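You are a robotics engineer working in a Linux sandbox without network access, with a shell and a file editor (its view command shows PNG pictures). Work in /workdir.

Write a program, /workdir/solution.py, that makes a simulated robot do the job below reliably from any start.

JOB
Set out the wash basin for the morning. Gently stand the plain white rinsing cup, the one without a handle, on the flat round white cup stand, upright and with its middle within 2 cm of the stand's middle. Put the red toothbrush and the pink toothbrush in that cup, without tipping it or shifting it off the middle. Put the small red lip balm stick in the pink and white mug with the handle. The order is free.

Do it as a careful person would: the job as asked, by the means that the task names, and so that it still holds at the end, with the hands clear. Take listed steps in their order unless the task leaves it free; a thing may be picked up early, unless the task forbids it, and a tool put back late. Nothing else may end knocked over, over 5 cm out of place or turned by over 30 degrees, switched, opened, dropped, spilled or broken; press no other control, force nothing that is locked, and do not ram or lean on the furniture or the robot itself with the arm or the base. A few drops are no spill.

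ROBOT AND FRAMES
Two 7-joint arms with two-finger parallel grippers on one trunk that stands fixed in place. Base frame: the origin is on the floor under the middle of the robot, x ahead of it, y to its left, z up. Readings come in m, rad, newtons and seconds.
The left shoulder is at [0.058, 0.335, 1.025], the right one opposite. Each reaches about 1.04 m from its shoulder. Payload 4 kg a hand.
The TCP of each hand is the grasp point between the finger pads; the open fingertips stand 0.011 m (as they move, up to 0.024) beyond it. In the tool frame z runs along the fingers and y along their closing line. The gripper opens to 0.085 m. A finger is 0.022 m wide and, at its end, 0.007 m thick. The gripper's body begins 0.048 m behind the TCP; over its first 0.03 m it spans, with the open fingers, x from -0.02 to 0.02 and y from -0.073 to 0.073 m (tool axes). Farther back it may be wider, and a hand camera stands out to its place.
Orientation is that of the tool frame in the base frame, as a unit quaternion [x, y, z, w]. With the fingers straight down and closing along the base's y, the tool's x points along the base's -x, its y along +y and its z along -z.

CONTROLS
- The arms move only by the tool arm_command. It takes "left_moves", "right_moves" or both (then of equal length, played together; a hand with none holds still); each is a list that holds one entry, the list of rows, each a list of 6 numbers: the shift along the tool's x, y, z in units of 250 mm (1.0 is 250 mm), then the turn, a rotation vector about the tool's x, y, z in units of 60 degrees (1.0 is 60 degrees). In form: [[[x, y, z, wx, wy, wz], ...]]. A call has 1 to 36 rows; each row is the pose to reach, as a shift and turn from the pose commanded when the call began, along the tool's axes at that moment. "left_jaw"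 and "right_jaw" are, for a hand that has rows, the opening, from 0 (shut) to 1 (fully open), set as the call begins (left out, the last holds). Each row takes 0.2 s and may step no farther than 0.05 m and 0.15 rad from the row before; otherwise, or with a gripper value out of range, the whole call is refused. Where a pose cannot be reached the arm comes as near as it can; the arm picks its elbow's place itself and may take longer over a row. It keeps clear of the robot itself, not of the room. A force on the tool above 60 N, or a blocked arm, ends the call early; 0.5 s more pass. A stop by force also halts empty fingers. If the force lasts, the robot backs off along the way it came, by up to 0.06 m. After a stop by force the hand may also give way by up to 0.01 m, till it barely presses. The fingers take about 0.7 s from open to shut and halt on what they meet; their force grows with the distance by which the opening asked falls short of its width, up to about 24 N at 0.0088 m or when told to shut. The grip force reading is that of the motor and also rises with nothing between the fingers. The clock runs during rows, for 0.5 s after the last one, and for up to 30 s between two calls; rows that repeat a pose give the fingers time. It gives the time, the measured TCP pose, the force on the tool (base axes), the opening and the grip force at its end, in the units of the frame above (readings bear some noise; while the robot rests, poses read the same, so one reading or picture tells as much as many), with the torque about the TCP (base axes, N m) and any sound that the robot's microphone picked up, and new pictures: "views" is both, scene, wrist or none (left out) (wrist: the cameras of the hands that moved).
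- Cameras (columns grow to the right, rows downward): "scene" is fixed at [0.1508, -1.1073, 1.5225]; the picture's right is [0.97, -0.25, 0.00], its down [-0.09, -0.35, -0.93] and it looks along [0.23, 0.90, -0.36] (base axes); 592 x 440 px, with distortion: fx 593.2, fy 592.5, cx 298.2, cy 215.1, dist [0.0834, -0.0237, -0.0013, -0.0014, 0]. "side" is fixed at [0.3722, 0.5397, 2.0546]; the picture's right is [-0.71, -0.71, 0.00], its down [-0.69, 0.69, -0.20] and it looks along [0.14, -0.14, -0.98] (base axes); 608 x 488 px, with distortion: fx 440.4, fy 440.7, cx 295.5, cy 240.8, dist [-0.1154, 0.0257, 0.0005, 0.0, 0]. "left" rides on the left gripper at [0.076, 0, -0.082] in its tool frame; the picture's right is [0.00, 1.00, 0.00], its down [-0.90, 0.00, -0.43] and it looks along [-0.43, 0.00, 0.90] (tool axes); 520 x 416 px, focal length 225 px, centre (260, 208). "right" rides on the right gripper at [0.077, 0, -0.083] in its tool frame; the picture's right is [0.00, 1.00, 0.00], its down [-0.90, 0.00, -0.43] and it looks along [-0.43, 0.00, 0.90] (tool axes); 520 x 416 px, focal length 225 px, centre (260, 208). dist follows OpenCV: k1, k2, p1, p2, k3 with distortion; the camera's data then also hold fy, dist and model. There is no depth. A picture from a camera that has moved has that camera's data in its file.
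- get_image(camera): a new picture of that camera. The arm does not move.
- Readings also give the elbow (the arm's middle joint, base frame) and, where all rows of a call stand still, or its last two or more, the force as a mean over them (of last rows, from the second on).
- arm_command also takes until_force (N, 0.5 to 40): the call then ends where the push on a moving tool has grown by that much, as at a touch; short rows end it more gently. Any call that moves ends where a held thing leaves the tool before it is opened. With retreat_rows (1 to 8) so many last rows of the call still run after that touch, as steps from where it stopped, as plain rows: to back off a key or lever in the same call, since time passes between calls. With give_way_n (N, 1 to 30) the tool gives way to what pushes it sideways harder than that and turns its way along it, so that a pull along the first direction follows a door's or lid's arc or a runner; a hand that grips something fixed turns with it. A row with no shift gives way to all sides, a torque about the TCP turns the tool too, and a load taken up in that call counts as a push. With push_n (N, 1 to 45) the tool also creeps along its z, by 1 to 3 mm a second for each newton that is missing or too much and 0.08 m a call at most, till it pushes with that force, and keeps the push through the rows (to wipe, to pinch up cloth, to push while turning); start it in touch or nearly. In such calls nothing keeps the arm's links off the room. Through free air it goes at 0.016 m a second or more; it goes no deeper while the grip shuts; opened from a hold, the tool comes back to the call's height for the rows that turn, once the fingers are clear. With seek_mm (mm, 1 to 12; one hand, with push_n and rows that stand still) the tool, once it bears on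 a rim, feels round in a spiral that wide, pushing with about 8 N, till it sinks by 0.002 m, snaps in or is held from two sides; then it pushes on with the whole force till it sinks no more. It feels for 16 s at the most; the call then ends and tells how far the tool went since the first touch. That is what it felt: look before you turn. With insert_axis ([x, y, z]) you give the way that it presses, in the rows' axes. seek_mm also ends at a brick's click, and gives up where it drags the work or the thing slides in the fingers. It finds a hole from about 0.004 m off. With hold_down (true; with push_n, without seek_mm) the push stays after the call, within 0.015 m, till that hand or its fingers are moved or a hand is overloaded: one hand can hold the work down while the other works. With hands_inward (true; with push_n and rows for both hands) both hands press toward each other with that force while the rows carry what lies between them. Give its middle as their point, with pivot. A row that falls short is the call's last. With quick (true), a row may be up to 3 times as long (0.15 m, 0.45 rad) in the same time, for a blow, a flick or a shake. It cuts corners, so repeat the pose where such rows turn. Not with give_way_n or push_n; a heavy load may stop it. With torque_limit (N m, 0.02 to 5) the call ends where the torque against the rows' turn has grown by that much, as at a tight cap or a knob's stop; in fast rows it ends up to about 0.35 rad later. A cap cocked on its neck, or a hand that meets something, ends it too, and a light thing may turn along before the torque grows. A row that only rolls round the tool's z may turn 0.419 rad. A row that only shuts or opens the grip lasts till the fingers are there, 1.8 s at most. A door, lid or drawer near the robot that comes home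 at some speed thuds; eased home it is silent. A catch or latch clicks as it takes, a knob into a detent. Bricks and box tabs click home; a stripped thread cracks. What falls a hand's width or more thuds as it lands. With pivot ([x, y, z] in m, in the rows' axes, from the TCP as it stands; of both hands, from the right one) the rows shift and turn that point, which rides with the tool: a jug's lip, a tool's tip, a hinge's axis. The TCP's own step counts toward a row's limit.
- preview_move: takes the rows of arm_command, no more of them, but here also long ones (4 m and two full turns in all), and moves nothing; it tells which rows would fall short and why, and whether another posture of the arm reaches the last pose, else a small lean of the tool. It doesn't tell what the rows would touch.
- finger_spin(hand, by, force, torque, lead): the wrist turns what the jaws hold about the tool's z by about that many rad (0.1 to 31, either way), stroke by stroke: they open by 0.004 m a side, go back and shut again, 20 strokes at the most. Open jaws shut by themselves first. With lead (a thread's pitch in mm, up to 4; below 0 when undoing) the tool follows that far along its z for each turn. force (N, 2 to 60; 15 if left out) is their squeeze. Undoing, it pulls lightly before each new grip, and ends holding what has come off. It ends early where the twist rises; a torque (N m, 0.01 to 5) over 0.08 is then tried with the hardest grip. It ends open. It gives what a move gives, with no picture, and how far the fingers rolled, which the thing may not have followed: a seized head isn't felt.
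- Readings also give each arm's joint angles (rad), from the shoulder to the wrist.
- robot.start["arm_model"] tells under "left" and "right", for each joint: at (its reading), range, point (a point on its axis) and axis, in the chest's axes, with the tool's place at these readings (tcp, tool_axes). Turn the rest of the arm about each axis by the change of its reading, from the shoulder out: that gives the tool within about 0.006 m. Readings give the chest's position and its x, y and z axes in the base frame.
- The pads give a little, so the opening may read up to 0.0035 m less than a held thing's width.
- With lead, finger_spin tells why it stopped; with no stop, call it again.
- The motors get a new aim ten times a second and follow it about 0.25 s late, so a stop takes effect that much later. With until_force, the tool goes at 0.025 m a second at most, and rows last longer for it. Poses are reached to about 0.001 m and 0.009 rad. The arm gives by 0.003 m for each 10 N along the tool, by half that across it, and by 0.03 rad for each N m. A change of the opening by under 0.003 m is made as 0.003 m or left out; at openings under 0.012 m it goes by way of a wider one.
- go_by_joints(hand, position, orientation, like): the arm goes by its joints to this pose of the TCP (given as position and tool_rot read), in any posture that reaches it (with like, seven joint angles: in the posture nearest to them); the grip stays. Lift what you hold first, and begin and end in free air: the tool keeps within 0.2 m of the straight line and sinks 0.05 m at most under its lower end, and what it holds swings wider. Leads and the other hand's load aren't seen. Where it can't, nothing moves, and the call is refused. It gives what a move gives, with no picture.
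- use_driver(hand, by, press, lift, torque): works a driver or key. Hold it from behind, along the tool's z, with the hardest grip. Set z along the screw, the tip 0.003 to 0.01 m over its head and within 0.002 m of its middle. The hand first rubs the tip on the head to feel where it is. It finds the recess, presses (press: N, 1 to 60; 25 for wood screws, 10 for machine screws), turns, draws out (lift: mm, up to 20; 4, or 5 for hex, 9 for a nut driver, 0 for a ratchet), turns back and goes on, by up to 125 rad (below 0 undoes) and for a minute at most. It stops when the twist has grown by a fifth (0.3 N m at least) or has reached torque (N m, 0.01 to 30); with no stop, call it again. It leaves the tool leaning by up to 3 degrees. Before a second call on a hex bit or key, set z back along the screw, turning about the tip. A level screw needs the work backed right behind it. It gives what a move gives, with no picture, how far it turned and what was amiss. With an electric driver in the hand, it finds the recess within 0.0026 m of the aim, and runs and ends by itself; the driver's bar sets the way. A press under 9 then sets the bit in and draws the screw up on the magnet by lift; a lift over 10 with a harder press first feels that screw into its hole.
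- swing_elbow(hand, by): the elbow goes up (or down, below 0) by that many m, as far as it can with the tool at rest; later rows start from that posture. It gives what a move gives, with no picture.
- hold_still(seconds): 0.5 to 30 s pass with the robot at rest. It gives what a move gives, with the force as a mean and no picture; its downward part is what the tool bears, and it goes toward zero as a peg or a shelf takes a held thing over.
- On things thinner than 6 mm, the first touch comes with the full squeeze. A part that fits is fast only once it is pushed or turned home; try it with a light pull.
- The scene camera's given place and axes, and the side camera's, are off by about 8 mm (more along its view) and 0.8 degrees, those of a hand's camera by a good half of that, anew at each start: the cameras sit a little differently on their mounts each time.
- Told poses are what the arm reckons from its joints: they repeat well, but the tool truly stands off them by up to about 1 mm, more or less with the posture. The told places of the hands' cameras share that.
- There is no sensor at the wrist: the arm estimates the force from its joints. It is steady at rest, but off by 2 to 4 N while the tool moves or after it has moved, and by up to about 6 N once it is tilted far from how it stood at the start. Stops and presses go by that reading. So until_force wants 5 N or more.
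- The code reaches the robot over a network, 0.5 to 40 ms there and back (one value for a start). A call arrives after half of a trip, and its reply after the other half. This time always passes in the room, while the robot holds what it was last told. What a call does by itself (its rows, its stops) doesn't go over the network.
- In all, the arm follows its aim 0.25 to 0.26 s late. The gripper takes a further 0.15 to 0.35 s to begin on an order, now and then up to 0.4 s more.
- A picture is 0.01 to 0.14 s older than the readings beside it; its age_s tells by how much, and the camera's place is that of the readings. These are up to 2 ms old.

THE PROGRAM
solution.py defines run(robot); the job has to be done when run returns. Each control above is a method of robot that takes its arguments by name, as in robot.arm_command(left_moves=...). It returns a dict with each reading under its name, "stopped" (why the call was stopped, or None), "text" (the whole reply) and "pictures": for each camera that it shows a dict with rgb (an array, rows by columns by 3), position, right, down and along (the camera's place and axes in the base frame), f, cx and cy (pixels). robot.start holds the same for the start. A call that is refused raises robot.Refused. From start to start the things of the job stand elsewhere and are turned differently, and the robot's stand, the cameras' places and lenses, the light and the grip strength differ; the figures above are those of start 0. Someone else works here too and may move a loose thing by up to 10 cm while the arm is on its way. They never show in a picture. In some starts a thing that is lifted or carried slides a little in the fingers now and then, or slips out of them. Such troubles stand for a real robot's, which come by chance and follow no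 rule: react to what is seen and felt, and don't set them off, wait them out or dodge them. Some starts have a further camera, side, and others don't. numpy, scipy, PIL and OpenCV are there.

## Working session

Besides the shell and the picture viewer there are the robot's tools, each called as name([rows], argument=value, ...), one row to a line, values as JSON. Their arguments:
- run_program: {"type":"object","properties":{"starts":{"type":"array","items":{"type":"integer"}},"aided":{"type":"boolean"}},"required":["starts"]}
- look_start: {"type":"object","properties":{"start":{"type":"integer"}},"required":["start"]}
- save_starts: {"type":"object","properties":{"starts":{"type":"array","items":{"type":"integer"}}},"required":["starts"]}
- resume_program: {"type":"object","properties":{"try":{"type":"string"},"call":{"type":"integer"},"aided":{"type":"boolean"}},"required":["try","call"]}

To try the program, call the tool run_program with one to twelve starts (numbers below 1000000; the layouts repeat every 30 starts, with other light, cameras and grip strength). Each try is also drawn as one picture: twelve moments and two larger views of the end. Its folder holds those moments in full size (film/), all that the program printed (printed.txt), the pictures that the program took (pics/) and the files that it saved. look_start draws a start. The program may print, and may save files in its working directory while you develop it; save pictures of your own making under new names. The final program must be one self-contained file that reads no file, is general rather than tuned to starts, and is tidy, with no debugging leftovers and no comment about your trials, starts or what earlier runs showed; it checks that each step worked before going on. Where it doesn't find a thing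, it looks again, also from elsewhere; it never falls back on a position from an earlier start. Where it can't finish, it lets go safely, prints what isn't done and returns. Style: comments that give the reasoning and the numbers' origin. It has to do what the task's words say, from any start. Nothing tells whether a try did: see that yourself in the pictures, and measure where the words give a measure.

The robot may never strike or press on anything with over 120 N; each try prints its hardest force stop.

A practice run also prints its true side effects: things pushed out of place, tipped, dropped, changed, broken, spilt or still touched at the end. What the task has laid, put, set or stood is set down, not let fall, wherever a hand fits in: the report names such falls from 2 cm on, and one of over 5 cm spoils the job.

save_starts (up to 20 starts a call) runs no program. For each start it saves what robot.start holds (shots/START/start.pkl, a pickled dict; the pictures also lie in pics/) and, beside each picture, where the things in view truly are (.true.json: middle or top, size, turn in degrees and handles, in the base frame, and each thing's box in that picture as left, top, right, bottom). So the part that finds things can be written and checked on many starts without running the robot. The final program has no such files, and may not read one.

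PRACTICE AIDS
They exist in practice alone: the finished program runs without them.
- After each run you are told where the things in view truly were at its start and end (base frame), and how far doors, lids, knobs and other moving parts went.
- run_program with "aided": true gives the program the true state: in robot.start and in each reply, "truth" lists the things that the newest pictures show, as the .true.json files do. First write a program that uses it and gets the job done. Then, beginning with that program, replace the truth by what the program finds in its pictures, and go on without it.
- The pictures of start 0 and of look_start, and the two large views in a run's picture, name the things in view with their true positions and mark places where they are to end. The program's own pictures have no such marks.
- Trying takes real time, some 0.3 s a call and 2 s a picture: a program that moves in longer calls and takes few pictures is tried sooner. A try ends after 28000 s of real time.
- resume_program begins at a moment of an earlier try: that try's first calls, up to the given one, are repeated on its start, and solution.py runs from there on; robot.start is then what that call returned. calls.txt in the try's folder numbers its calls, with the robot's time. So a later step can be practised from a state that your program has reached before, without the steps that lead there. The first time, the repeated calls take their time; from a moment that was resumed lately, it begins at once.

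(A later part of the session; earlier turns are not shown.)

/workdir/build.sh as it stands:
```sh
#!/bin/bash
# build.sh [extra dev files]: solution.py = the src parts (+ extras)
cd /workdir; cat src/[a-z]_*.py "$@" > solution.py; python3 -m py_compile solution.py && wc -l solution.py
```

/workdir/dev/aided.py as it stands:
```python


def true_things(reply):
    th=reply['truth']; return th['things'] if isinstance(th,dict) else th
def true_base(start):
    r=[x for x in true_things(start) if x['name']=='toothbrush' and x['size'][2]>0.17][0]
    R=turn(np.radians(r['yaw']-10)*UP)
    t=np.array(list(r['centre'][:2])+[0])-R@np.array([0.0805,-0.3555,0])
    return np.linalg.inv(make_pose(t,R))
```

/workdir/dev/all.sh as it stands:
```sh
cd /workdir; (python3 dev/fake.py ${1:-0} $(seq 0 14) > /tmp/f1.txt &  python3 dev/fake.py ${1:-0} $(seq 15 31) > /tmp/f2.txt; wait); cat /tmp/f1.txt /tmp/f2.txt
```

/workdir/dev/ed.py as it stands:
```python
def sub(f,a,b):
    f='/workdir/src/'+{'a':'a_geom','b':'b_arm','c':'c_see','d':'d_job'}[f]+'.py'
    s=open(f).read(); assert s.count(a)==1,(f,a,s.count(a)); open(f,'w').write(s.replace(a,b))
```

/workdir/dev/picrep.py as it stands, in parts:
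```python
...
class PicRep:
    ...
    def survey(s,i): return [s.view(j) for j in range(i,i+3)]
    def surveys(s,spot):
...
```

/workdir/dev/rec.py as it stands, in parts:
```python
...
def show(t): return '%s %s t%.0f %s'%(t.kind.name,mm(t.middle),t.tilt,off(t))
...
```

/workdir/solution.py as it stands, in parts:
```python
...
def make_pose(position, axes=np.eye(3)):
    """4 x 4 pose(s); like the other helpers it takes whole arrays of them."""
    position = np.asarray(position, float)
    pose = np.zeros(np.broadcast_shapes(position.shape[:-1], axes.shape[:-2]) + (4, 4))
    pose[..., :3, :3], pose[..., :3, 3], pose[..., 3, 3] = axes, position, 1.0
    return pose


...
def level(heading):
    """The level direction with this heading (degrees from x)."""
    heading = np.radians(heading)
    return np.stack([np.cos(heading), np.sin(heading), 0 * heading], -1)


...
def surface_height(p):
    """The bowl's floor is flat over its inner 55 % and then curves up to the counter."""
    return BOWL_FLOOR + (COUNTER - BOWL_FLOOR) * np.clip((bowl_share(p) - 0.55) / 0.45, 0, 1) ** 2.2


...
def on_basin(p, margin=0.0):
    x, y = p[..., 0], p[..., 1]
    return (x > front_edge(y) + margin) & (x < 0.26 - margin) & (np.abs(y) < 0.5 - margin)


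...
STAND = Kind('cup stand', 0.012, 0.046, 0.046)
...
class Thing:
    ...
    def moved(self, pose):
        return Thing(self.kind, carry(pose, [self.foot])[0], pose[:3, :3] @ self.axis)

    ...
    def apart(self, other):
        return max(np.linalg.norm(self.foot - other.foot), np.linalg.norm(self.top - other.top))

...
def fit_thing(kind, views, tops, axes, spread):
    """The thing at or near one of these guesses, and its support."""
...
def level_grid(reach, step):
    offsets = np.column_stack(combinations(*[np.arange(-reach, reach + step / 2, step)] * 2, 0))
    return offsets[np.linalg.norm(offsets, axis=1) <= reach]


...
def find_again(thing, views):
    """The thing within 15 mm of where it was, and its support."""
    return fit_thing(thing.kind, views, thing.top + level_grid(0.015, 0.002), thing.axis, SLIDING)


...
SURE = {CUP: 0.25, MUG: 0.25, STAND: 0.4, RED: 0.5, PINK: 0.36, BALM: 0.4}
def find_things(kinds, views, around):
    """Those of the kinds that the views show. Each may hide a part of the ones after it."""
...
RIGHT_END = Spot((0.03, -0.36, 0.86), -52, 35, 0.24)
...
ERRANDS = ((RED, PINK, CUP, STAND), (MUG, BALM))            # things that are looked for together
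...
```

```bash
cd /workdir && rm -rf old/src_6 && cp -r src old/src_6 && cp solution.py old/solution_run014.py && python3 - <<'EOF'
import sys; sys.path.insert(0,'dev')
from ed import sub
sub('c','''def find_things(kinds, views, around):
    """Those of the kinds that the views show. Each may hide a part of the ones after it."""
''','''def find_things(kinds, views, around, last_seen):
    """Those of the kinds that the views show. Each may hide a part of the ones after it."""
''')
sub('c','''        thing, support = search(kind, views, around)
        if support > SURE[kind]:
''','''        thing, support = search(kind, views, around)
        if kind is STAND and kind in last_seen:
            # The search goes by the sum of the edges. Half hidden under the cup, the stand may have
            # fewer of them than a chance fit in the open, but their mean support is better.
            thing, support = max((thing, support), find_again(last_seen[kind], views), key=lambda fit: fit[1])
        if support > SURE[kind]:
''')
sub('d','find_things(kinds, views, np.array(spot.middle))','find_things(kinds, views, np.array(spot.middle), self.things)')
EOF
./build.sh; grep -ln "find_things" dev/*.py; cat > dev/t_last.py <<'EOF'
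"stand: find_again at its last place : best chance fit; and in the first look, the best find_again from a wrong last place : search"
import sys; sys.path.insert(0,'/workdir/dev')
from picrep import *
_s=S.search; seen={}
def search(k,v,a):
    r=_s(k,v,a); seen[k]=(v,r); return r
S.search=search
rng=np.random.default_rng(0); K=S.STAND
for name in sys.argv[1:]:
    R=PicRep(name); a=np.array(S.RIGHT_END.middle); last={}; out=[]; true=None
    for i in R.surveys(S.RIGHT_END):
        F=S.find_things(S.ERRANDS[0],R.survey(i),a,last); v=seen[K][0]
        if true is None:
            true=F[K]; worst=0
            for _ in range(40):
                t,s=S.find_again(true.moved(S.make_pose(rng.uniform(.015,.1)*S.level(rng.uniform(0,360)))),v)
                if t.apart(true)>0.005: worst=max(worst,s)
            out.append('moved %d:%d |'%(100*worst,100*seen[K][1][1]))
        else:
            tops=a+S.level_grid(0.3,0.004); tops=tops[S.on_basin(tops)]; tops[:,2]=S.surface_height(tops)+K.length
            tops=tops[np.linalg.norm((tops-true.top)[:,:2],axis=1)>0.04]
            p=S.fit_thing(K,v,tops,np.tile(S.UP,(len(tops),1)),S.LOOSE)[1]
            out.append('%d:%d(%.0f,%.0f)'%(100*S.find_again(last[K],v)[1],100*p,1000*F[K].apart(true),1000*np.linalg.norm(F[S.CUP].foot-F[K].top)))
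        last.update(F)
    print(name[-3:],*out,flush=True)
EOF
(python3 dev/t_last.py $(ls runs | grep ^013) > /tmp/p1.txt 2>&1 & python3 dev/t_last.py $(ls runs | grep ^014) > /tmp/p2.txt 2>&1; wait); cat /tmp/p1.txt /tmp/p2.txt
```

```text
1452 solution.py
dev/fake.py
dev/rec.py
dev/t_all.py
dev/t_phantom.py
dev/t_rep.py
150 moved 36:78 | 60:26(2,2) 55:25(2,2) 50:22(3,4) 60:24(2,3)
151 moved 14:80 | 59:20(2,2) 64:22(2,1) 59:20(2,1) 58:19(2,1)
152 moved 33:83 | 54:42(1,1) 51:43(1,1) 55:42(2,2) 56:42(1,2)
153 moved 16:82 | 66:41(3,3) 62:46(3,4) 63:46(3,4) 65:48(3,4)
154 moved 29:77 | 80:41(0,118) 59:24(1,1) 59:24(1,2) 61:29(1,2) 60:27(1,2)
155 moved 35:83 | 83:40(0,116) 65:37(1,1) 66:31(1,2) 69:38(1,1) 67:24(1,2)
156 moved 21:79 | 61:21(1,1) 59:21(1,1) 60:18(1,1) 58:23(1,1)
157 moved 29:81 | 63:26(1,1) 65:24(0,0) 64:24(0,0) 63:25(1,1)
158 moved 34:78 | 59:25(1,3) 58:27(1,1) 61:20(1,2) 54:21(1,2)
159 moved 33:79 | 81:54(0,116) 58:25(1,1) 60:22(1,1) 65:16(0,2) 59:19(1,2)
160 moved 6:82 | 61:29(2,0) 63:38(2,1) 64:54(2,2) 56:51(2,2)
161 moved 16:76 | 53:32(1,2) 50:30(1,2) 54:30(1,3) 54:28(2,3)
162 moved 14:80 | 64:24(1,2) 64:22(1,2) 64:23(1,3) 62:23(1,3)
163 moved 19:76 | 76:50(0,121) 63:35(1,0) 65:31(1,1) 65:24(1,2) 63:22(2,1)
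164 moved 29:83 | 66:40(2,2) 67:46(1,2) 64:23(1,2) 69:42(1,1)
165 moved 46:78 | 61:26(2,5) 57:20(3,6) 58:24(3,7) 58:24(3,6)
166 moved 13:76 | 71:41(1,0) 72:23(1,1) 74:21(1,1) 70:25(1,1)
167 moved 20:85 | 74:27(1,2) 74:22(1,2) 71:26(1,3) 72:26(1,3)
168 moved 33:78 | 55:28(3,6) 59:23(3,5) 52:23(3,5) 56:25(3,5)
169 moved 30:84 | 64:43(2,1) 63:28(2,1) 71:48(2,1) 68:49(2,1)
170 moved 24:81 | 58:40(1,2) 62:39(1,2) 54:31(1,2) 56:25(1,1) 57:24(1,1)
171 moved 40:78 | 59:24(1,2) 55:25(1,1) 60:26(1,2) 61:26(1,2)
```

```bash
cd /workdir && grep -n "find_things" dev/fake.py; sed -i -E 's/(def find_things\([a-z]+, ?[a-z]+, ?[a-z]+)\)/\1,*_)/' dev/fake.py; grep -n "find_things" dev/fake.py; timeout 550 bash dev/all.sh > /tmp/all.txt 2>&1; wc -l /tmp/all.txt; grep -v "\[\]$" /tmp/all.txt | head; diff old/solution_run014.py solution.py; md5sum solution.py
```

```text
72:    S.Eyes=FakeEyes; S.rim_support=lambda *a:1; S.as_it_hangs=lambda b,v:b; S.locate_basin=lambda v:(None,1); S.find_things=lambda kinds,v,a:{k:f.things[k] for k in kinds}; S.find_again=lambda t,v:(f.things[t.kind],1)
72:    S.Eyes=FakeEyes; S.rim_support=lambda *a:1; S.as_it_hangs=lambda b,v:b; S.locate_basin=lambda v:(None,1); S.find_things=lambda kinds,v,a:{k:f.things[k] for k in kinds}; S.find_again=lambda t,v:(f.things[t.kind],1)
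40 /tmp/all.txt
Traceback (most recent call last):
  File "/workdir/dev/fake.py", line 92, in <module>
    sys.modules['fake']=sys.modules['__main__']; main()
                                                 ~~~~^^
  File "/workdir/dev/fake.py", line 87, in main
    with contextlib.redirect_stdout(out): S.run(f)
                                          ~~~~~^^^
  File "/tmp/sol_dev.py", line 1447, in run
    job.run()
    ~~~~~~~^^
971c971
< def find_things(kinds, views, around):
---
> def find_things(kinds, views, around, last_seen):
977a978,981
>         if kind is STAND and kind in last_seen:
>             # The search goes by the sum of the edges. Half hidden under the cup, the stand may have
>             # fewer of them than a chance fit in the open, but their mean support is better.
>             thing, support = max((thing, support), find_again(last_seen[kind], views), key=lambda fit: fit[1])
1248c1252
<             found = {**find_things(kinds, views, np.array(spot.middle)), **found}
---
>             found = {**find_things(kinds, views, np.array(spot.middle), self.things), **found}
26e985d80a7882d3041088d07bd5843d  solution.py
```

```bash
cd /workdir && sed -i 's/S.find_things=lambda kinds,v,a:/S.find_things=lambda kinds,v,a,last:/' dev/fake.py; timeout 560 bash dev/all.sh > /tmp/all.txt 2>&1; wc -l /tmp/all.txt; head -3 /tmp/all.txt; echo "--- with complaints:"; grep -v "\[\]$" /tmp/all.txt | head; md5sum solution.py
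```

```text
32 /tmp/all.txt
0 clock 156 room 0.19 gap 0.009 cpu 12 joints 8 laden 0 []
1 clock 176 room 0.19 gap 0.009 cpu 13 joints 18 laden 0 []
2 clock 175 room 0.23 gap 0.007 cpu 9 joints 18 laden 0 []
--- with complaints:
26e985d80a7882d3041088d07bd5843d  solution.py
```

run_program(starts=[172,173,174,175,176,177,178,179,190,191,193,200], aided=false)

```text
start 172: the program ran to its end; ended at 225 s after 113 calls; force stops 0; side effects: none; picture: runs/016_start172/film.png
truly, at the start (base frame, m): rinsing cup middle [0.919, 0.184, 0.833], turned -130.0 degrees; cup stand middle [0.814, 0.138, 0.796], turned -45.0 degrees; toothbrush middle [0.938, 0.265, 0.885], turned 55.0 degrees; toothbrush middle [0.931, 0.358, 0.875], turned -45.0 degrees; lip balm stick middle [0.467, 0.81, 0.824], turned 53.0 degrees; gargling mug middle [0.397, 0.856, 0.82], turned -52.0 degrees; rolled hand towel middle [0.651, -0.692, 0.875], turned -41.0 degrees; rolled hand towel middle [0.697, -0.732, 0.875], turned -41.0 degrees; hot towel cabinet door middle [0.836, -0.652, 0.993], turned to 0.0 degrees (shut 0.0, open 100.0); bamboo tray middle [0.697, -0.732, 0.859], turned -41.0 degrees; rolled hand towel middle [0.742, -0.771, 0.875], turned -41.0 degrees; hot towel cabinet middle [0.912, -0.573, 0.965], turned -45.0 degrees
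truly, at the end (base frame, m): rinsing cup middle [0.818, 0.129, 0.845], turned -129.0 degrees; cup stand middle [0.814, 0.138, 0.796], turned -45.0 degrees; toothbrush middle [0.844, 0.133, 0.883], turned 64.0 degrees; toothbrush middle [0.836, 0.115, 0.88], turned -42.0 degrees; lip balm stick middle [0.391, 0.866, 0.828], turned 53.0 degrees; gargling mug middle [0.397, 0.856, 0.82], turned -52.0 degrees; hand towel middle [0.844, 0.037, 1.028], its own corners [[0.861, 0.097, 0.791], [0.792, -0.008, 0.771], [0.798, -0.014, 0.837], [0.896, 0.072, 0.842]], 5% lying open; toothbrush middle [0.953, 0.338, 0.875], turned 15.0 degrees; white toothbrush stand middle [0.935, 0.267, 0.812], turned -35.0 degrees; toothpaste tube middle [0.985, 0.252, 0.867], turned -55.0 degrees; clear toothbrush stand middle [0.943, 0.351, 0.82], turned -45.0 degrees; rolled hand towel middle [0.651, -0.692, 0.875], turned -41.0 degrees; toothbrush middle [1.053, 0.279, 0.885], turned -5.0 degrees; basin tap middle [0.994, 0.464, 0.917], turned to -0.0 degrees (shut 0.0, open 28.0); rolled hand towel middle [0.697, -0.732, 0.875], turned -41.0 degrees; hot towel cabinet door middle [0.836, -0.652, 0.993], turned to 0.0 degrees (shut 0.0, open 100.0)
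truly, parts that move: hot towel cabinet door turns from 0 (shut) to 100 (open) degrees: 0 at the start, 0 to 0 on the way, 0 at the end; mirror heater switch turns from -10 (shut) to 10 (open) degrees: -10 at the start, -10 to -10 on the way, -10 at the end; mirror light switch turns from -10 (shut) to 10 (open) degrees: -10 at the start, -10 to -10 on the way, -10 at the end; drain knob slides from 0 (shut) to 24 (open) mm: -0 at the start, -0 to -0 on the way, -0 at the end; basin tap turns from 0 (shut) to 28 (open) degrees: -0 at the start, -0 to -0 on the way, -0 at the end; pop-up plug slides from 0 (shut) to 12 (open) mm: 12 at the start, 12 to 12 on the way, 12 at the end; washer power button slides from 0 (shut) to 3 (open) mm: -0 at the start, -0 to -0 on the way, -0 at the end; washer start button slides from 0 (shut) to 3 (open) mm: -0 at the start, -0 to -0 on the way, -0 at the end

start 173: the program ran to its end; ended at 212 s after 110 calls; force stops 0; side effects: none; picture: runs/016_start173/film.png
truly, at the start (base frame, m): rinsing cup middle [0.919, 0.135, 0.833], turned -45.0 degrees; cup stand middle [0.804, 0.166, 0.796], turned 52.0 degrees; toothbrush middle [0.902, 0.23, 0.885], turned 55.0 degrees; toothbrush middle [0.895, 0.323, 0.875], turned -45.0 degrees; lip balm stick middle [0.305, 0.782, 0.824], turned 21.0 degrees; gargling mug middle [0.274, 0.709, 0.82], turned -33.0 degrees; mirror heater switch middle [0.583, 0.765, 1.179], turned to -10.0 degrees (shut -10.0, open 10.0); mirror light switch middle [0.583, 0.765, 1.214], turned to -10.0 degrees (shut -10.0, open 10.0); soap bar middle [0.543, 0.755, 0.802], turned -25.0 degrees; hand towel middle [0.809, 0.002, 1.028], its own corners [[0.826, 0.062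, 0.791], [0.757, -0.043, 0.771], [0.763, -0.049, 0.836], [0.862, 0.037, 0.842]], 5% lying open
truly, at the end (base frame, m): rinsing cup middle [0.809, 0.172, 0.845], turned -46.0 degrees; cup stand middle [0.804, 0.166, 0.796], turned 52.0 degrees; toothbrush middle [0.836, 0.169, 0.882], turned 87.0 degrees; toothbrush middle [0.814, 0.194, 0.884], turned -22.0 degrees; lip balm stick middle [0.264, 0.716, 0.828], turned 35.0 degrees; gargling mug middle [0.274, 0.709, 0.82], turned -33.0 degrees; hand towel middle [0.809, 0.002, 1.028], its own corners [[0.826, 0.062, 0.791], [0.757, -0.043, 0.771], [0.763, -0.049, 0.836], [0.862, 0.037, 0.842]], 5% lying open; toothbrush middle [0.918, 0.303, 0.875], turned 15.0 degrees; white toothbrush stand middle [0.899, 0.232, 0.812], turned -35.0 degrees; toothpaste tube middle [0.95, 0.217, 0.867], turned -55.0 degrees; clear toothbrush stand middle [0.907, 0.316, 0.82], turned -45.0 degrees; toothbrush middle [1.018, 0.244, 0.885], turned -5.0 degrees; basin tap middle [0.959, 0.429, 0.917], turned to -0.0 degrees (shut 0.0, open 28.0); tall toothbrush stand middle [1.018, 0.248, 0.825], turned -45.0 degrees; scalp brush middle [1.071, 0.344, 0.968], turned -45.0 degrees; drain knob middle [0.768, 0.628, 0.878], slid to -0.0 (shut 0.0, open 0.024)
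truly, parts that move: mirror heater switch turns from -10 (shut) to 10 (open) degrees: -10 at the start, -10 to -10 on the way, -10 at the end; mirror light switch turns from -10 (shut) to 10 (open) degrees: -10 at the start, -10 to -10 on the way, -10 at the end; drain knob slides from 0 (shut) to 24 (open) mm: -0 at the start, -0 to -0 on the way, -0 at the end; pop-up plug slides from 0 (shut) to 12 (open) mm: 12 at the start, 12 to 12 on the way, 12 at the end; basin tap turns from 0 (shut) to 28 (open) degrees: -0 at the start, -0 to -0 on the way, -0 at the end; washer power button slides from 0 (shut) to 3 (open) mm: -0 at the start, -0 to -0 on the way, -0 at the end; washer start button slides from 0 (shut) to 3 (open) mm: -0 at the start, -0 to -0 on the way, -0 at the end; washer course button slides from 0 (shut) to 3 (open) mm: -0 at the start, -0 to -0 on the way, -0 at the end

start 174: the program ran to its end; ended at 212 s after 111 calls; force stops 0; side effects: none; picture: runs/016_start174/film.png
truly, at the start (base frame, m): rinsing cup middle [0.964, 0.076, 0.833], turned -153.0 degrees; cup stand middle [0.831, 0.107, 0.796], turned -137.0 degrees; toothbrush middle [0.938, 0.195, 0.885], turned 55.0 degrees; toothbrush middle [0.931, 0.288, 0.875], turned -45.0 degrees; lip balm stick middle [0.307, 0.706, 0.824], turned 118.0 degrees; gargling mug middle [0.413, 0.763, 0.82], turned 142.0 degrees; mirror heater switch middle [0.618, 0.729, 1.179], turned to -10.0 degrees (shut -10.0, open 10.0); mirror light switch middle [0.618, 0.729, 1.214], turned to -10.0 degrees (shut -10.0, open 10.0); left mirror door middle [0.506, 0.816, 1.429], turned to 12.6 degrees (shut 0.0, open 100.0)
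truly, at the end (base frame, m): rinsing cup middle [0.825, 0.101, 0.845], turned -144.0 degrees; cup stand middle [0.831, 0.107, 0.796], turned -137.0 degrees; toothbrush middle [0.851, 0.094, 0.882], turned 75.0 degrees; toothbrush middle [0.831, 0.075, 0.883], turned -65.0 degrees; lip balm stick middle [0.421, 0.754, 0.828], turned 112.0 degrees; gargling mug middle [0.413, 0.763, 0.82], turned 142.0 degrees; hand towel middle [0.844, -0.033, 1.028], its own corners [[0.861, 0.026, 0.791], [0.792, -0.078, 0.771], [0.799, -0.085, 0.836], [0.897, 0.002, 0.842]], 5% lying open; toothbrush middle [0.953, 0.268, 0.875], turned 15.0 degrees; white toothbrush stand middle [0.935, 0.197, 0.812], turned -35.0 degrees; toothpaste tube middle [0.985, 0.182, 0.867], turned -55.0 degrees; clear toothbrush stand middle [0.942, 0.281, 0.82], turned -45.0 degrees; toothbrush middle [1.053, 0.209, 0.885], turned -5.0 degrees; basin tap middle [0.994, 0.394, 0.917], turned to -0.0 degrees (shut 0.0, open 28.0); tall toothbrush stand middle [1.054, 0.213, 0.825], turned -45.0 degrees; scalp brush middle [1.107, 0.309, 0.968], turned -45.0 degrees; drain knob middle [0.804, 0.592, 0.878], slid to -0.0 (shut 0.0, open 0.024)
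truly, parts that move: mirror heater switch turns from -10 (shut) to 10 (open) degrees: -10 at the start, -10 to -10 on the way, -10 at the end; mirror light switch turns from -10 (shut) to 10 (open) degrees: -10 at the start, -10 to -10 on the way, -10 at the end; left mirror door turns from 0 (shut) to 100 (open) degrees: 12.6 at the start, 12.6 to 12.6 on the way, 12.6 at the end; drain knob slides from 0 (shut) to 24 (open) mm: -0 at the start, -0 to -0 on the way, -0 at the end; pop-up plug slides from 0 (shut) to 12 (open) mm: 12 at the start, 12 to 12 on the way, 12 at the end; basin tap turns from 0 (shut) to 28 (open) degrees: -0 at the start, -0 to -0 on the way, -0 at the end; washer power button slides from 0 (shut) to 3 (open) mm: -0 at the start, -0 to -0 on the way, -0 at the end; washer start button slides from 0 (shut) to 3 (open) mm: -0 at the start, -0 to -0 on the way, -0 at the end

start 175: the program ran to its end; ended at 257 s after 131 calls; force stops 0; side effects: none; picture: runs/016_start175/film.png
truly, at the start (base frame, m): rinsing cup middle [0.919, 0.134, 0.833], turned -45.0 degrees; cup stand middle [0.765, 0.122, 0.796], turned -148.0 degrees; toothbrush middle [0.902, 0.23, 0.885], turned 55.0 degrees; toothbrush middle [0.896, 0.323, 0.875], turned -45.0 degrees; lip balm stick middle [0.479, 0.854, 0.824], turned 172.0 degrees; gargling mug middle [0.282, 0.569, 0.82], turned -16.0 degrees; mirror heater switch middle [0.583, 0.764, 1.179], turned to -10.0 degrees (shut -10.0, open 10.0); mirror light switch middle [0.583, 0.764, 1.214], turned to -10.0 degrees (shut -10.0, open 10.0); drain knob middle [0.769, 0.627, 0.878], slid to -0.0 (shut 0.0, open 0.024); soap bar middle [0.543, 0.755, 0.802], turned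 -25.0 degrees; hand towel middle [0.809, 0.002, 1.028], its own corners [[0.826, 0.061, 0.791], [0.757, -0.043, 0.771], [0.763, -0.05, 0.836], [0.862, 0.037, 0.842]], 5% lying open
truly, at the end (base frame, m): rinsing cup middle [0.756, 0.117, 0.845], turned -47.0 degrees; cup stand middle [0.765, 0.122, 0.796], turned -148.0 degrees; toothbrush middle [0.782, 0.109, 0.882], turned 65.0 degrees; toothbrush middle [0.759, 0.091, 0.881], turned -65.0 degrees; lip balm stick middle [0.27, 0.571, 0.828], turned -113.0 degrees; gargling mug middle [0.282, 0.569, 0.82], turned -16.0 degrees; hand towel middle [0.809, 0.002, 1.028], its own corners [[0.826, 0.061, 0.791], [0.757, -0.043, 0.771], [0.763, -0.05, 0.836], [0.862, 0.037, 0.842]], 5% lying open; toothbrush middle [0.918, 0.303, 0.875], turned 15.0 degrees; white toothbrush stand middle [0.899, 0.232, 0.812], turned -35.0 degrees; toothpaste tube middle [0.95, 0.217, 0.867], turned -55.0 degrees; clear toothbrush stand middle [0.907, 0.316, 0.82], turned -45.0 degrees; toothbrush middle [1.018, 0.244, 0.885], turned -5.0 degrees; basin tap middle [0.959, 0.429, 0.917], turned to -0.0 degrees (shut 0.0, open 28.0); tall toothbrush stand middle [1.018, 0.247, 0.825], turned -45.0 degrees; scalp brush middle [1.072, 0.344, 0.968], turned -45.0 degrees; drain knob middle [0.769, 0.627, 0.878], slid to -0.0 (shut 0.0, open 0.024)
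truly, parts that move: mirror heater switch turns from -10 (shut) to 10 (open) degrees: -10 at the start, -10 to -10 on the way, -10 at the end; mirror light switch turns from -10 (shut) to 10 (open) degrees: -10 at the start, -10 to -10 on the way, -10 at the end; drain knob slides from 0 (shut) to 24 (open) mm: -0 at the start, -0 to -0 on the way, -0 at the end; pop-up plug slides from 0 (shut) to 12 (open) mm: 12 at the start, 12 to 12 on the way, 12 at the end; basin tap turns from 0 (shut) to 28 (open) degrees: -0 at the start, -0 to -0 on the way, -0 at the end; right vanity door turns from 0 (shut) to 86 (open) degrees: 0 at the start, 0 to 0 on the way, 0 at the end; washer power button slides from 0 (shut) to 3 (open) mm: -0 at the start, -0 to -0 on the way, -0 at the end
Setback with the pink toothbrush: the pink toothbrush is no longer where it was

start 176: the program ran to its end; ended at 226 s after 113 calls; force stops 0; side effects: none; picture: runs/016_start176/film.png
truly, at the start (base frame, m): rinsing cup middle [0.913, 0.11, 0.833], turned 43.0 degrees; cup stand middle [0.779, 0.102, 0.796], turned -45.0 degrees; toothbrush middle [0.902, 0.23, 0.885], turned 55.0 degrees; toothbrush middle [0.896, 0.323, 0.875], turned -45.0 degrees; lip balm stick middle [0.639, 0.714, 0.824], turned 20.0 degrees; gargling mug middle [0.329, 0.689, 0.82], turned -77.0 degrees; rolled hand towel middle [0.616, -0.728, 0.875], turned -41.0 degrees; mirror heater switch middle [0.583, 0.764, 1.179], turned to -10.0 degrees (shut -10.0, open 10.0); hot towel cabinet door middle [0.801, -0.687, 0.993], turned to 0.0 degrees (shut 0.0, open 100.0); mirror light switch middle [0.583, 0.764, 1.214], turned to -10.0 degrees (shut -10.0, open 10.0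); rolled hand towel middle [0.661, -0.767, 0.875], turned -41.0 degrees; bamboo tray middle [0.661, -0.767, 0.859], turned -41.0 degrees; hot towel cabinet middle [0.877, -0.608, 0.965], turned -45.0 degrees; rolled hand towel middle [0.706, -0.807, 0.875], turned -41.0 degrees; baby oil bottle middle [0.545, 0.868, 1.19], turned -46.0 degrees
truly, at the end (base frame, m): rinsing cup middle [0.785, 0.098, 0.845], turned 48.0 degrees; cup stand middle [0.779, 0.102, 0.796], turned -45.0 degrees; toothbrush middle [0.812, 0.097, 0.882], turned 86.0 degrees; toothbrush middle [0.789, 0.072, 0.883], turned -73.0 degrees; lip balm stick middle [0.324, 0.701, 0.828], turned 96.0 degrees; gargling mug middle [0.329, 0.689, 0.82], turned -77.0 degrees; hand towel middle [0.809, 0.002, 1.028], its own corners [[0.826, 0.061, 0.791], [0.757, -0.043, 0.771], [0.763, -0.05, 0.836], [0.862, 0.037, 0.842]], 5% lying open; toothbrush middle [0.918, 0.303, 0.875], turned 15.0 degrees; white toothbrush stand middle [0.899, 0.232, 0.812], turned -35.0 degrees; toothpaste tube middle [0.95, 0.217, 0.867], turned -55.0 degrees; clear toothbrush stand middle [0.907, 0.316, 0.82], turned -45.0 degrees; rolled hand towel middle [0.616, -0.728, 0.875], turned -41.0 degrees; hot towel cabinet door middle [0.801, -0.687, 0.993], turned to 0.0 degrees (shut 0.0, open 100.0); toothbrush middle [1.018, 0.244, 0.885], turned -5.0 degrees; basin tap middle [0.959, 0.429, 0.917], turned to -0.0 degrees (shut 0.0, open 28.0); rolled hand towel middle [0.661, -0.767, 0.875], turned -41.0 degrees
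truly, parts that move: mirror heater switch turns from -10 (shut) to 10 (open) degrees: -10 at the start, -10 to -10 on the way, -10 at the end; hot towel cabinet door turns from 0 (shut) to 100 (open) degrees: 0 at the start, 0 to 0 on the way, 0 at the end; mirror light switch turns from -10 (shut) to 10 (open) degrees: -10 at the start, -10 to -10 on the way, -10 at the end; drain knob slides from 0 (shut) to 24 (open) mm: -0 at the start, -0 to -0 on the way, -0 at the end; pop-up plug slides from 0 (shut) to 12 (open) mm: 12 at the start, 12 to 12 on the way, 12 at the end; basin tap turns from 0 (shut) to 28 (open) degrees: -0 at the start, -0 to -0 on the way, -0 at the end; baby oil flip cap turns from 0 (shut) to 150 (open) degrees: -0 at the start, -0 to -0 on the way, -0 at the end; washer power button slides from 0 (shut) to 3 (open) mm: -0 at the start, -0 to -0 on the way, -0 at the end

start 177: the program ran to its end; ended at 216 s after 110 calls; force stops 0; side effects: none; picture: runs/016_start177/film.png
truly, at the start (base frame, m): rinsing cup middle [0.919, 0.134, 0.833], turned -45.0 degrees; cup stand middle [0.774, 0.112, 0.796], turned 35.0 degrees; toothbrush middle [0.902, 0.23, 0.885], turned 55.0 degrees; toothbrush middle [0.896, 0.323, 0.875], turned -45.0 degrees; lip balm stick middle [0.44, 0.704, 0.824], turned -7.0 degrees; gargling mug middle [0.267, 0.762, 0.82], turned -125.0 degrees; mirror heater switch middle [0.583, 0.764, 1.179], turned to -10.0 degrees (shut -10.0, open 10.0); mirror light switch middle [0.583, 0.764, 1.214], turned to -10.0 degrees (shut -10.0, open 10.0); hand towel middle [0.809, 0.002, 1.028], its own corners [[0.826, 0.061, 0.791], [0.757, -0.043, 0.771], [0.763, -0.05, 0.836],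 [0.862, 0.037, 0.842]], 5% lying open
truly, at the end (base frame, m): rinsing cup middle [0.78, 0.117, 0.845], turned -47.0 degrees; cup stand middle [0.774, 0.112, 0.796], turned 35.0 degrees; toothbrush middle [0.806, 0.108, 0.882], turned 73.0 degrees; toothbrush middle [0.793, 0.136, 0.884], turned -42.0 degrees; lip balm stick middle [0.273, 0.771, 0.828], turned 28.0 degrees; gargling mug middle [0.267, 0.762, 0.82], turned -125.0 degrees; hand towel middle [0.809, 0.002, 1.028], its own corners [[0.826, 0.061, 0.791], [0.757, -0.043, 0.771], [0.763, -0.05, 0.836], [0.862, 0.037, 0.842]], 5% lying open; toothbrush middle [0.918, 0.303, 0.875], turned 15.0 degrees; white toothbrush stand middle [0.899, 0.232, 0.812], turned -35.0 degrees; toothpaste tube middle [0.95, 0.217, 0.867], turned -55.0 degrees; clear toothbrush stand middle [0.907, 0.316, 0.82], turned -45.0 degrees; toothbrush middle [1.018, 0.244, 0.885], turned -5.0 degrees; basin tap middle [0.959, 0.429, 0.917], turned to -0.0 degrees (shut 0.0, open 28.0); tall toothbrush stand middle [1.018, 0.247, 0.825], turned -45.0 degrees; scalp brush middle [1.072, 0.344, 0.968], turned -45.0 degrees; drain knob middle [0.769, 0.627, 0.878], slid to -0.0 (shut 0.0, open 0.024)
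truly, parts that move: mirror heater switch turns from -10 (shut) to 10 (open) degrees: -10 at the start, -10 to -10 on the way, -10 at the end; mirror light switch turns from -10 (shut) to 10 (open) degrees: -10 at the start, -10 to -10 on the way, -10 at the end; drain knob slides from 0 (shut) to 24 (open) mm: -0 at the start, -0 to -0 on the way, -0 at the end; pop-up plug slides from 0 (shut) to 12 (open) mm: 12 at the start, 12 to 12 on the way, 12 at the end; basin tap turns from 0 (shut) to 28 (open) degrees: -0 at the start, -0 to -0 on the way, -0 at the end; right vanity door turns from 0 (shut) to 86 (open) degrees: 0 at the start, 0 to 0 on the way, 0 at the end; washer course button slides from 0 (shut) to 3 (open) mm: -0 at the start, -0 to -0 on the way, -0 at the end

start 178: the program ran to its end; ended at 210 s after 109 calls; force stops 0; side effects: none; picture: runs/016_start178/film.png
truly, at the start (base frame, m): rinsing cup middle [0.948, 0.154, 0.833], turned -53.0 degrees; cup stand middle [0.85, 0.103, 0.796], turned -45.0 degrees; toothbrush middle [0.973, 0.23, 0.885], turned 55.0 degrees; toothbrush middle [0.966, 0.323, 0.875], turned -45.0 degrees; lip balm stick middle [0.427, 0.775, 0.824], turned -146.0 degrees; gargling mug middle [0.387, 0.631, 0.82], turned -75.0 degrees
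truly, at the end (base frame, m): rinsing cup middle [0.856, 0.096, 0.845], turned -55.0 degrees; cup stand middle [0.85, 0.102, 0.796], turned -45.0 degrees; toothbrush middle [0.882, 0.092, 0.885], turned 47.0 degrees; toothbrush middle [0.854, 0.067, 0.883], turned -54.0 degrees; lip balm stick middle [0.385, 0.642, 0.828], turned -146.0 degrees; gargling mug middle [0.387, 0.631, 0.82], turned -75.0 degrees; hand towel middle [0.879, 0.002, 1.028], its own corners [[0.896, 0.062, 0.791], [0.828, -0.043, 0.771], [0.834, -0.049, 0.836], [0.932, 0.038, 0.842]], 5% lying open; toothbrush middle [0.989, 0.303, 0.875], turned 15.0 degrees; white toothbrush stand middle [0.97, 0.232, 0.812], turned -35.0 degrees; toothpaste tube middle [1.02, 0.217, 0.867], turned -55.0 degrees; clear toothbrush stand middle [0.978, 0.316, 0.82], turned -45.0 degrees; toothbrush middle [1.089, 0.244, 0.885], turned -5.0 degrees; basin tap middle [1.03, 0.429, 0.917], turned to -0.0 degrees (shut 0.0, open 28.0); tall toothbrush stand middle [1.089, 0.248, 0.825], turned -45.0 degrees; scalp brush middle [1.142, 0.344, 0.968], turned -45.0 degrees; drain knob middle [0.839, 0.628, 0.878], slid to -0.0 (shut 0.0, open 0.024)
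truly, parts that move: mirror heater switch turns from -10 (shut) to 10 (open) degrees: -10 at the start, -10 to -10 on the way, -10 at the end; mirror light switch turns from -10 (shut) to 10 (open) degrees: -10 at the start, -10 to -10 on the way, -10 at the end; drain knob slides from 0 (shut) to 24 (open) mm: -0 at the start, -0 to -0 on the way, -0 at the end; basin tap turns from 0 (shut) to 28 (open) degrees: -0 at the start, -0 to -0 on the way, -0 at the end; pop-up plug slides from 0 (shut) to 12 (open) mm: 12 at the start, 12 to 12 on the way, 12 at the end; washer power button slides from 0 (shut) to 3 (open) mm: -0 at the start, -0 to -0 on the way, -0 at the end

start 179: the program ran to its end; ended at 259 s after 125 calls; force stops 0; side effects: none; picture: runs/016_start179/film.png
truly, at the start (base frame, m): rinsing cup middle [0.919, 0.205, 0.833], turned -45.0 degrees; cup stand middle [0.779, 0.173, 0.796], turned -45.0 degrees; toothbrush middle [0.902, 0.301, 0.885], turned 55.0 degrees; toothbrush middle [0.895, 0.394, 0.875], turned -45.0 degrees; lip balm stick middle [0.464, 0.848, 0.824], turned 2.0 degrees; gargling mug middle [0.258, 0.788, 0.82], turned 106.0 degrees; rolled hand towel middle [0.616, -0.657, 0.875], turned -41.0 degrees; hot towel cabinet door middle [0.801, -0.616, 0.993], turned to 0.0 degrees (shut 0.0, open 100.0); rolled hand towel middle [0.661, -0.696, 0.875], turned -41.0 degrees; bamboo tray middle [0.661, -0.696, 0.859], turned -41.0 degrees; rolled hand towel middle [0.707, -0.736, 0.875], turned -41.0 degrees; hot towel cabinet middle [0.877, -0.537, 0.965], turned -45.0 degrees; mirror heater switch middle [0.583, 0.835, 1.179], turned to -10.0 degrees (shut -10.0, open 10.0); mirror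 light switch middle [0.583, 0.835, 1.214], turned to -10.0 degrees (shut -10.0, open 10.0); hand gel pump middle [0.581, -0.872, 1.015], slid to -0.0 (shut 0.0, open 0.013)
truly, at the end (base frame, m): rinsing cup middle [0.788, 0.164, 0.845], turned -46.0 degrees; cup stand middle [0.779, 0.173, 0.796], turned -45.0 degrees; toothbrush middle [0.815, 0.167, 0.882], turned 99.0 degrees; toothbrush middle [0.796, 0.139, 0.883], turned -57.0 degrees; lip balm stick middle [0.264, 0.775, 0.828], turned 68.0 degrees; gargling mug middle [0.258, 0.788, 0.82], turned 106.0 degrees; hand towel middle [0.808, 0.073, 1.028], its own corners [[0.826, 0.132, 0.791], [0.757, 0.028, 0.771], [0.762, 0.021, 0.837], [0.86, 0.108, 0.841]], 5% lying open; toothbrush middle [0.918, 0.374, 0.875], turned 15.0 degrees; white toothbrush stand middle [0.899, 0.303, 0.812], turned -35.0 degrees; rolled hand towel middle [0.616, -0.657, 0.875], turned -41.0 degrees; toothpaste tube middle [0.95, 0.288, 0.867], turned -55.0 degrees; clear toothbrush stand middle [0.907, 0.387, 0.82], turned -45.0 degrees; hot towel cabinet door middle [0.801, -0.616, 0.993], turned to 0.0 degrees (shut 0.0, open 100.0); rolled hand towel middle [0.661, -0.696, 0.875], turned -41.0 degrees; bamboo tray middle [0.661, -0.696, 0.859], turned -41.0 degrees; toothbrush middle [1.018, 0.315, 0.885], turned -5.0 degrees
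truly, parts that move: hot towel cabinet door turns from 0 (shut) to 100 (open) degrees: 0 at the start, 0 to 0 on the way, 0 at the end; mirror heater switch turns from -10 (shut) to 10 (open) degrees: -10 at the start, -10 to -10 on the way, -10 at the end; mirror light switch turns from -10 (shut) to 10 (open) degrees: -10 at the start, -10 to -10 on the way, -10 at the end; hand gel pump slides from 0 (shut) to 13 (open) mm: -0 at the start, -0 to -0 on the way, -0 at the end; drain knob slides from 0 (shut) to 24 (open) mm: -0 at the start, -0 to -0 on the way, -0 at the end; pop-up plug slides from 0 (shut) to 12 (open) mm: 12 at the start, 12 to 12 on the way, 12 at the end; basin tap turns from 0 (shut) to 28 (open) degrees: -0 at the start, -0 to -0 on the way, -0 at the end; washer power button slides from 0 (shut) to 3 (open) mm: -0 at the start, -0 to -0 on the way, -0 at the end

start 190: the program ran to its end; ended at 204 s after 105 calls; force stops 0; side effects: none; picture: runs/016_start190/film.png
truly, at the start (base frame, m): rinsing cup middle [0.695, -0.605, 0.833], turned -90.0 degrees; cup stand middle [0.603, -0.505, 0.796], turned 179.0 degrees; toothbrush middle [0.75, -0.526, 0.885], turned 10.0 degrees; toothbrush middle [0.811, -0.455, 0.875], turned -90.0 degrees; lip balm stick middle [0.853, 0.2, 0.824], turned 140.0 degrees; gargling mug middle [0.749, 0.263, 0.82], turned 7.0 degrees; hand towel middle [0.523, -0.621, 1.028], its own corners [[0.577, -0.591, 0.791], [0.455, -0.616, 0.771], [0.455, -0.625, 0.836], [0.586, -0.633, 0.842]], 5% lying open; mirror heater switch middle [0.903, 0.078, 1.179], turned to -10.0 degrees (shut -10.0, open 10.0); mirror light switch middle [0.903, 0.078, 1.214], turned to -10.0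 degrees (shut -10.0, open 10.0); soap bar middle [0.868, 0.1, 0.802], turned -70.0 degrees
truly, at the end (base frame, m): rinsing cup middle [0.594, -0.506, 0.845], turned -91.0 degrees; cup stand middle [0.603, -0.505, 0.796], turned 179.0 degrees; toothbrush middle [0.611, -0.527, 0.882], turned 43.0 degrees; toothbrush middle [0.614, -0.52, 0.881], turned -41.0 degrees; lip balm stick middle [0.736, 0.261, 0.828], turned 139.0 degrees; gargling mug middle [0.749, 0.263, 0.82], turned 7.0 degrees; washer power button middle [0.324, 0.442, 0.98], slid to -0.0 (shut 0.0, open 0.003); tissue box middle [0.501, 0.532, 1.038], turned -76.0 degrees; flat tray middle [0.502, 0.537, 1.043], turned -76.0 degrees; hand towel middle [0.523, -0.621, 1.028], its own corners [[0.577, -0.591, 0.791], [0.455, -0.616, 0.771], [0.455, -0.625, 0.836], [0.586, -0.633, 0.842]], 5% lying open; washer start button middle [0.324, 0.502, 0.98], slid to -0.0 (shut 0.0, open 0.003); washer course button middle [0.34, 0.557, 0.993], slid to -0.0 (shut 0.0, open 0.003); toothbrush middle [0.813, -0.49, 0.876], turned -18.0 degrees; white toothbrush stand middle [0.75, -0.522, 0.812], turned -80.0 degrees; clear toothbrush stand middle [0.804, -0.47, 0.82], turned -79.0 degrees; washer dry button middle [0.311, 0.557, 0.968], slid to -0.0 (shut 0.0, open 0.003)
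truly, parts that move: mirror heater switch turns from -10 (shut) to 10 (open) degrees: -10 at the start, -10 to -10 on the way, -10 at the end; mirror light switch turns from -10 (shut) to 10 (open) degrees: -10 at the start, -10 to -10 on the way, -10 at the end; washer power button slides from 0 (shut) to 3 (open) mm: -0 at the start, -0 to -0 on the way, -0 at the end; washer start button slides from 0 (shut) to 3 (open) mm: -0 at the start, -0 to -0 on the way, -0 at the end; washer course button slides from 0 (shut) to 3 (open) mm: -0 at the start, -0 to -0 on the way, -0 at the end; washer dry button slides from 0 (shut) to 3 (open) mm: -0 at the start, -0 to -0 on the way, -0 at the end; basin tap turns from 0 (shut) to 28 (open) degrees: -0 at the start, -0 to -0 on the way, -0 at the end; drain knob slides from 0 (shut) to 24 (open) mm: -0 at the start, -0 to -0 on the way, -0 at the end

start 191: the program ran to its end; ended at 219 s after 112 calls; force stops 0; side effects: none; picture: runs/016_start191/film.png
truly, at the start (base frame, m): rinsing cup middle [0.695, -0.605, 0.833], turned -90.0 degrees; cup stand middle [0.573, -0.529, 0.796], turned -90.0 degrees; toothbrush middle [0.75, -0.526, 0.885], turned 10.0 degrees; toothbrush middle [0.811, -0.455, 0.875], turned -90.0 degrees; lip balm stick middle [0.672, 0.209, 0.824], turned -53.0 degrees; gargling mug middle [0.765, 0.224, 0.82], turned -110.0 degrees; hand towel middle [0.523, -0.621, 1.028], its own corners [[0.577, -0.591, 0.791], [0.455, -0.616, 0.771], [0.455, -0.625, 0.836], [0.586, -0.633, 0.842]], 5% lying open; mirror heater switch middle [0.903, 0.078, 1.179], turned to -10.0 degrees (shut -10.0, open 10.0); mirror light switch middle [0.903, 0.078, 1.214], turned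 to -10.0 degrees (shut -10.0, open 10.0); soap bar middle [0.868, 0.1, 0.802], turned -70.0 degrees
truly, at the end (base frame, m): rinsing cup middle [0.569, -0.533, 0.845], turned -92.0 degrees; cup stand middle [0.573, -0.529, 0.796], turned -90.0 degrees; toothbrush middle [0.588, -0.554, 0.882], turned 49.0 degrees; toothbrush middle [0.569, -0.514, 0.878], turned -54.0 degrees; lip balm stick middle [0.769, 0.235, 0.828], turned -52.0 degrees; gargling mug middle [0.765, 0.224, 0.82], turned -110.0 degrees; washer power button middle [0.324, 0.442, 0.98], slid to -0.0 (shut 0.0, open 0.003); tissue box middle [0.501, 0.532, 1.038], turned -76.0 degrees; flat tray middle [0.502, 0.537, 1.043], turned -76.0 degrees; washer start button middle [0.324, 0.502, 0.98], slid to -0.0 (shut 0.0, open 0.003); hand towel middle [0.523, -0.621, 1.028], its own corners [[0.577, -0.591, 0.791], [0.455, -0.616, 0.771], [0.455, -0.625, 0.836], [0.586, -0.633, 0.842]], 5% lying open; washer course button middle [0.34, 0.557, 0.993], slid to -0.0 (shut 0.0, open 0.003); toothbrush middle [0.813, -0.485, 0.875], turned -30.0 degrees; white toothbrush stand middle [0.75, -0.522, 0.812], turned -80.0 degrees; washer dry button middle [0.311, 0.557, 0.968], slid to -0.0 (shut 0.0, open 0.003); toothpaste tube middle [0.775, -0.568, 0.867], turned -100.0 degrees
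truly, parts that move: mirror heater switch turns from -10 (shut) to 10 (open) degrees: -10 at the start, -10 to -10 on the way, -10 at the end; mirror light switch turns from -10 (shut) to 10 (open) degrees: -10 at the start, -10 to -10 on the way, -10 at the end; washer power button slides from 0 (shut) to 3 (open) mm: -0 at the start, -0 to -0 on the way, -0 at the end; washer start button slides from 0 (shut) to 3 (open) mm: -0 at the start, -0 to -0 on the way, -0 at the end; washer course button slides from 0 (shut) to 3 (open) mm: -0 at the start, -0 to -0 on the way, -0 at the end; washer dry button slides from 0 (shut) to 3 (open) mm: -0 at the start, -0 to -0 on the way, -0 at the end; basin tap turns from 0 (shut) to 28 (open) degrees: -0 at the start, -0 to -0 on the way, -0 at the end; drain knob slides from 0 (shut) to 24 (open) mm: -0 at the start, -0 to -0 on the way, -0 at the end

start 193: the program ran to its end; ended at 214 s after 107 calls; force stops 0; side effects: none; picture: runs/016_start193/film.png
truly, at the start (base frame, m): rinsing cup middle [0.745, -0.555, 0.833], turned -90.0 degrees; cup stand middle [0.607, -0.459, 0.796], turned 86.0 degrees; toothbrush middle [0.801, -0.476, 0.885], turned 10.0 degrees; toothbrush middle [0.861, -0.405, 0.875], turned -90.0 degrees; lip balm stick middle [0.936, 0.217, 0.824], turned -18.0 degrees; gargling mug middle [0.635, 0.323, 0.82], turned -97.0 degrees; hand towel middle [0.573, -0.571, 1.028], its own corners [[0.627, -0.541, 0.791], [0.505, -0.566, 0.771], [0.505, -0.575, 0.836], [0.636, -0.583, 0.842]], 5% lying open
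truly, at the end (base frame, m): rinsing cup middle [0.607, -0.447, 0.845], turned -91.0 degrees; cup stand middle [0.607, -0.459, 0.796], turned 86.0 degrees; toothbrush middle [0.624, -0.469, 0.882], turned 43.0 degrees; toothbrush middle [0.627, -0.436, 0.884], turned -62.0 degrees; lip balm stick middle [0.635, 0.336, 0.828], turned -2.0 degrees; gargling mug middle [0.635, 0.323, 0.82], turned -97.0 degrees; hand towel middle [0.573, -0.571, 1.028], its own corners [[0.627, -0.541, 0.791], [0.505, -0.566, 0.771], [0.505, -0.575, 0.836], [0.636, -0.583, 0.842]], 5% lying open; washer start button middle [0.374, 0.552, 0.98], slid to -0.0 (shut 0.0, open 0.003); toothbrush middle [0.863, -0.435, 0.875], turned -30.0 degrees; tissue box middle [0.551, 0.582, 1.038], turned -76.0 degrees; white toothbrush stand middle [0.8, -0.472, 0.812], turned -80.0 degrees; flat tray middle [0.552, 0.587, 1.043], turned -76.0 degrees; toothpaste tube middle [0.825, -0.518, 0.867], turned -100.0 degrees; clear toothbrush stand middle [0.865, -0.418, 0.82], turned -90.0 degrees; toothbrush middle [0.892, -0.547, 0.885], turned -50.0 degrees; basin tap middle [0.981, -0.375, 0.917], turned to -0.0 degrees (shut 0.0, open 28.0)
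truly, parts that move: washer power button slides from 0 (shut) to 3 (open) mm: -0 at the start, -0 to -0 on the way, -0 at the end; washer start button slides from 0 (shut) to 3 (open) mm: -0 at the start, -0 to -0 on the way, -0 at the end; basin tap turns from 0 (shut) to 28 (open) degrees: -0 at the start, -0 to -0 on the way, -0 at the end; mirror heater switch turns from -10 (shut) to 10 (open) degrees: -10 at the start, -10 to -10 on the way, -10 at the end; mirror light switch turns from -10 (shut) to 10 (open) degrees: -10 at the start, -10 to -10 on the way, -10 at the end; drain knob slides from 0 (shut) to 24 (open) mm: -0 at the start, -0 to -0 on the way, -0 at the end; pop-up plug slides from 0 (shut) to 12 (open) mm: 12 at the start, 12 to 12 on the way, 12 at the end; left mirror door turns from 0 (shut) to 100 (open) degrees: 12.6 at the start, 12.6 to 12.6 on the way, 12.6 at the end

start 200: the program ran to its end; ended at 209 s after 107 calls; force stops 0; side effects: none; picture: runs/016_start200/film.png
truly, at the start (base frame, m): rinsing cup middle [0.795, -0.505, 0.833], turned -90.0 degrees; cup stand middle [0.671, -0.413, 0.796], turned 159.0 degrees; toothbrush middle [0.851, -0.425, 0.885], turned 10.0 degrees; toothbrush middle [0.911, -0.355, 0.875], turned -90.0 degrees; lip balm stick middle [0.871, 0.42, 0.824], turned -3.0 degrees; gargling mug middle [0.988, 0.311, 0.82], turned -176.0 degrees; hand towel middle [0.623, -0.52, 1.028], its own corners [[0.677, -0.491, 0.791], [0.555, -0.516, 0.771], [0.555, -0.525, 0.836], [0.686, -0.533, 0.842]], 5% lying open; hot towel cabinet middle [0.24, -1.0, 0.965], turned -90.0 degrees; hot towel cabinet door middle [0.13, -1.002, 0.993], turned to 0.0 degrees (shut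 0.0, open 100.0)
truly, at the end (base frame, m): rinsing cup middle [0.66, -0.409, 0.845], turned -92.0 degrees; cup stand middle [0.671, -0.413, 0.796], turned 159.0 degrees; toothbrush middle [0.677, -0.431, 0.882], turned 42.0 degrees; toothbrush middle [0.681, -0.399, 0.884], turned -67.0 degrees; lip balm stick middle [0.997, 0.311, 0.828], turned -39.0 degrees; gargling mug middle [0.988, 0.311, 0.82], turned -176.0 degrees; hand towel middle [0.623, -0.52, 1.028], its own corners [[0.677, -0.491, 0.791], [0.555, -0.516, 0.771], [0.555, -0.525, 0.836], [0.686, -0.533, 0.842]], 5% lying open; washer power button middle [0.424, 0.542, 0.98], slid to -0.0 (shut 0.0, open 0.003); toothbrush middle [0.913, -0.385, 0.875], turned -30.0 degrees; white toothbrush stand middle [0.85, -0.422, 0.812], turned -80.0 degrees; toothpaste tube middle [0.875, -0.468, 0.867], turned -100.0 degrees; clear toothbrush stand middle [0.915, -0.368, 0.82], turned -90.0 degrees; tissue box middle [0.601, 0.632, 1.038], turned -76.0 degrees; toothbrush middle [0.942, -0.497, 0.885], turned -50.0 degrees; basin tap middle [1.031, -0.325, 0.917], turned to -0.0 degrees (shut 0.0, open 28.0); flat tray middle [0.601, 0.637, 1.043], turned -76.0 degrees
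truly, parts that move: hot towel cabinet door turns from 0 (shut) to 100 (open) degrees: 0 at the start, 0 to 0 on the way, 0 at the end; washer power button slides from 0 (shut) to 3 (open) mm: -0 at the start, -0 to -0 on the way, -0 at the end; basin tap turns from 0 (shut) to 28 (open) degrees: -0 at the start, -0 to -0 on the way, -0 at the end; drain knob slides from 0 (shut) to 24 (open) mm: -0 at the start, -0 to -0 on the way, -0 at the end; mirror heater switch turns from -10 (shut) to 10 (open) degrees: -10 at the start, -10 to -10 on the way, -10 at the end; mirror light switch turns from -10 (shut) to 10 (open) degrees: -10 at the start, -10 to -10 on the way, -10 at the end; pop-up plug slides from 0 (shut) to 12 (open) mm: 12 at the start, 12 to 12 on the way, 12 at the end; left mirror door turns from 0 (shut) to 100 (open) degrees: 12.6 at the start, 12.6 to 12.6 on the way, 12.6 at the end
```

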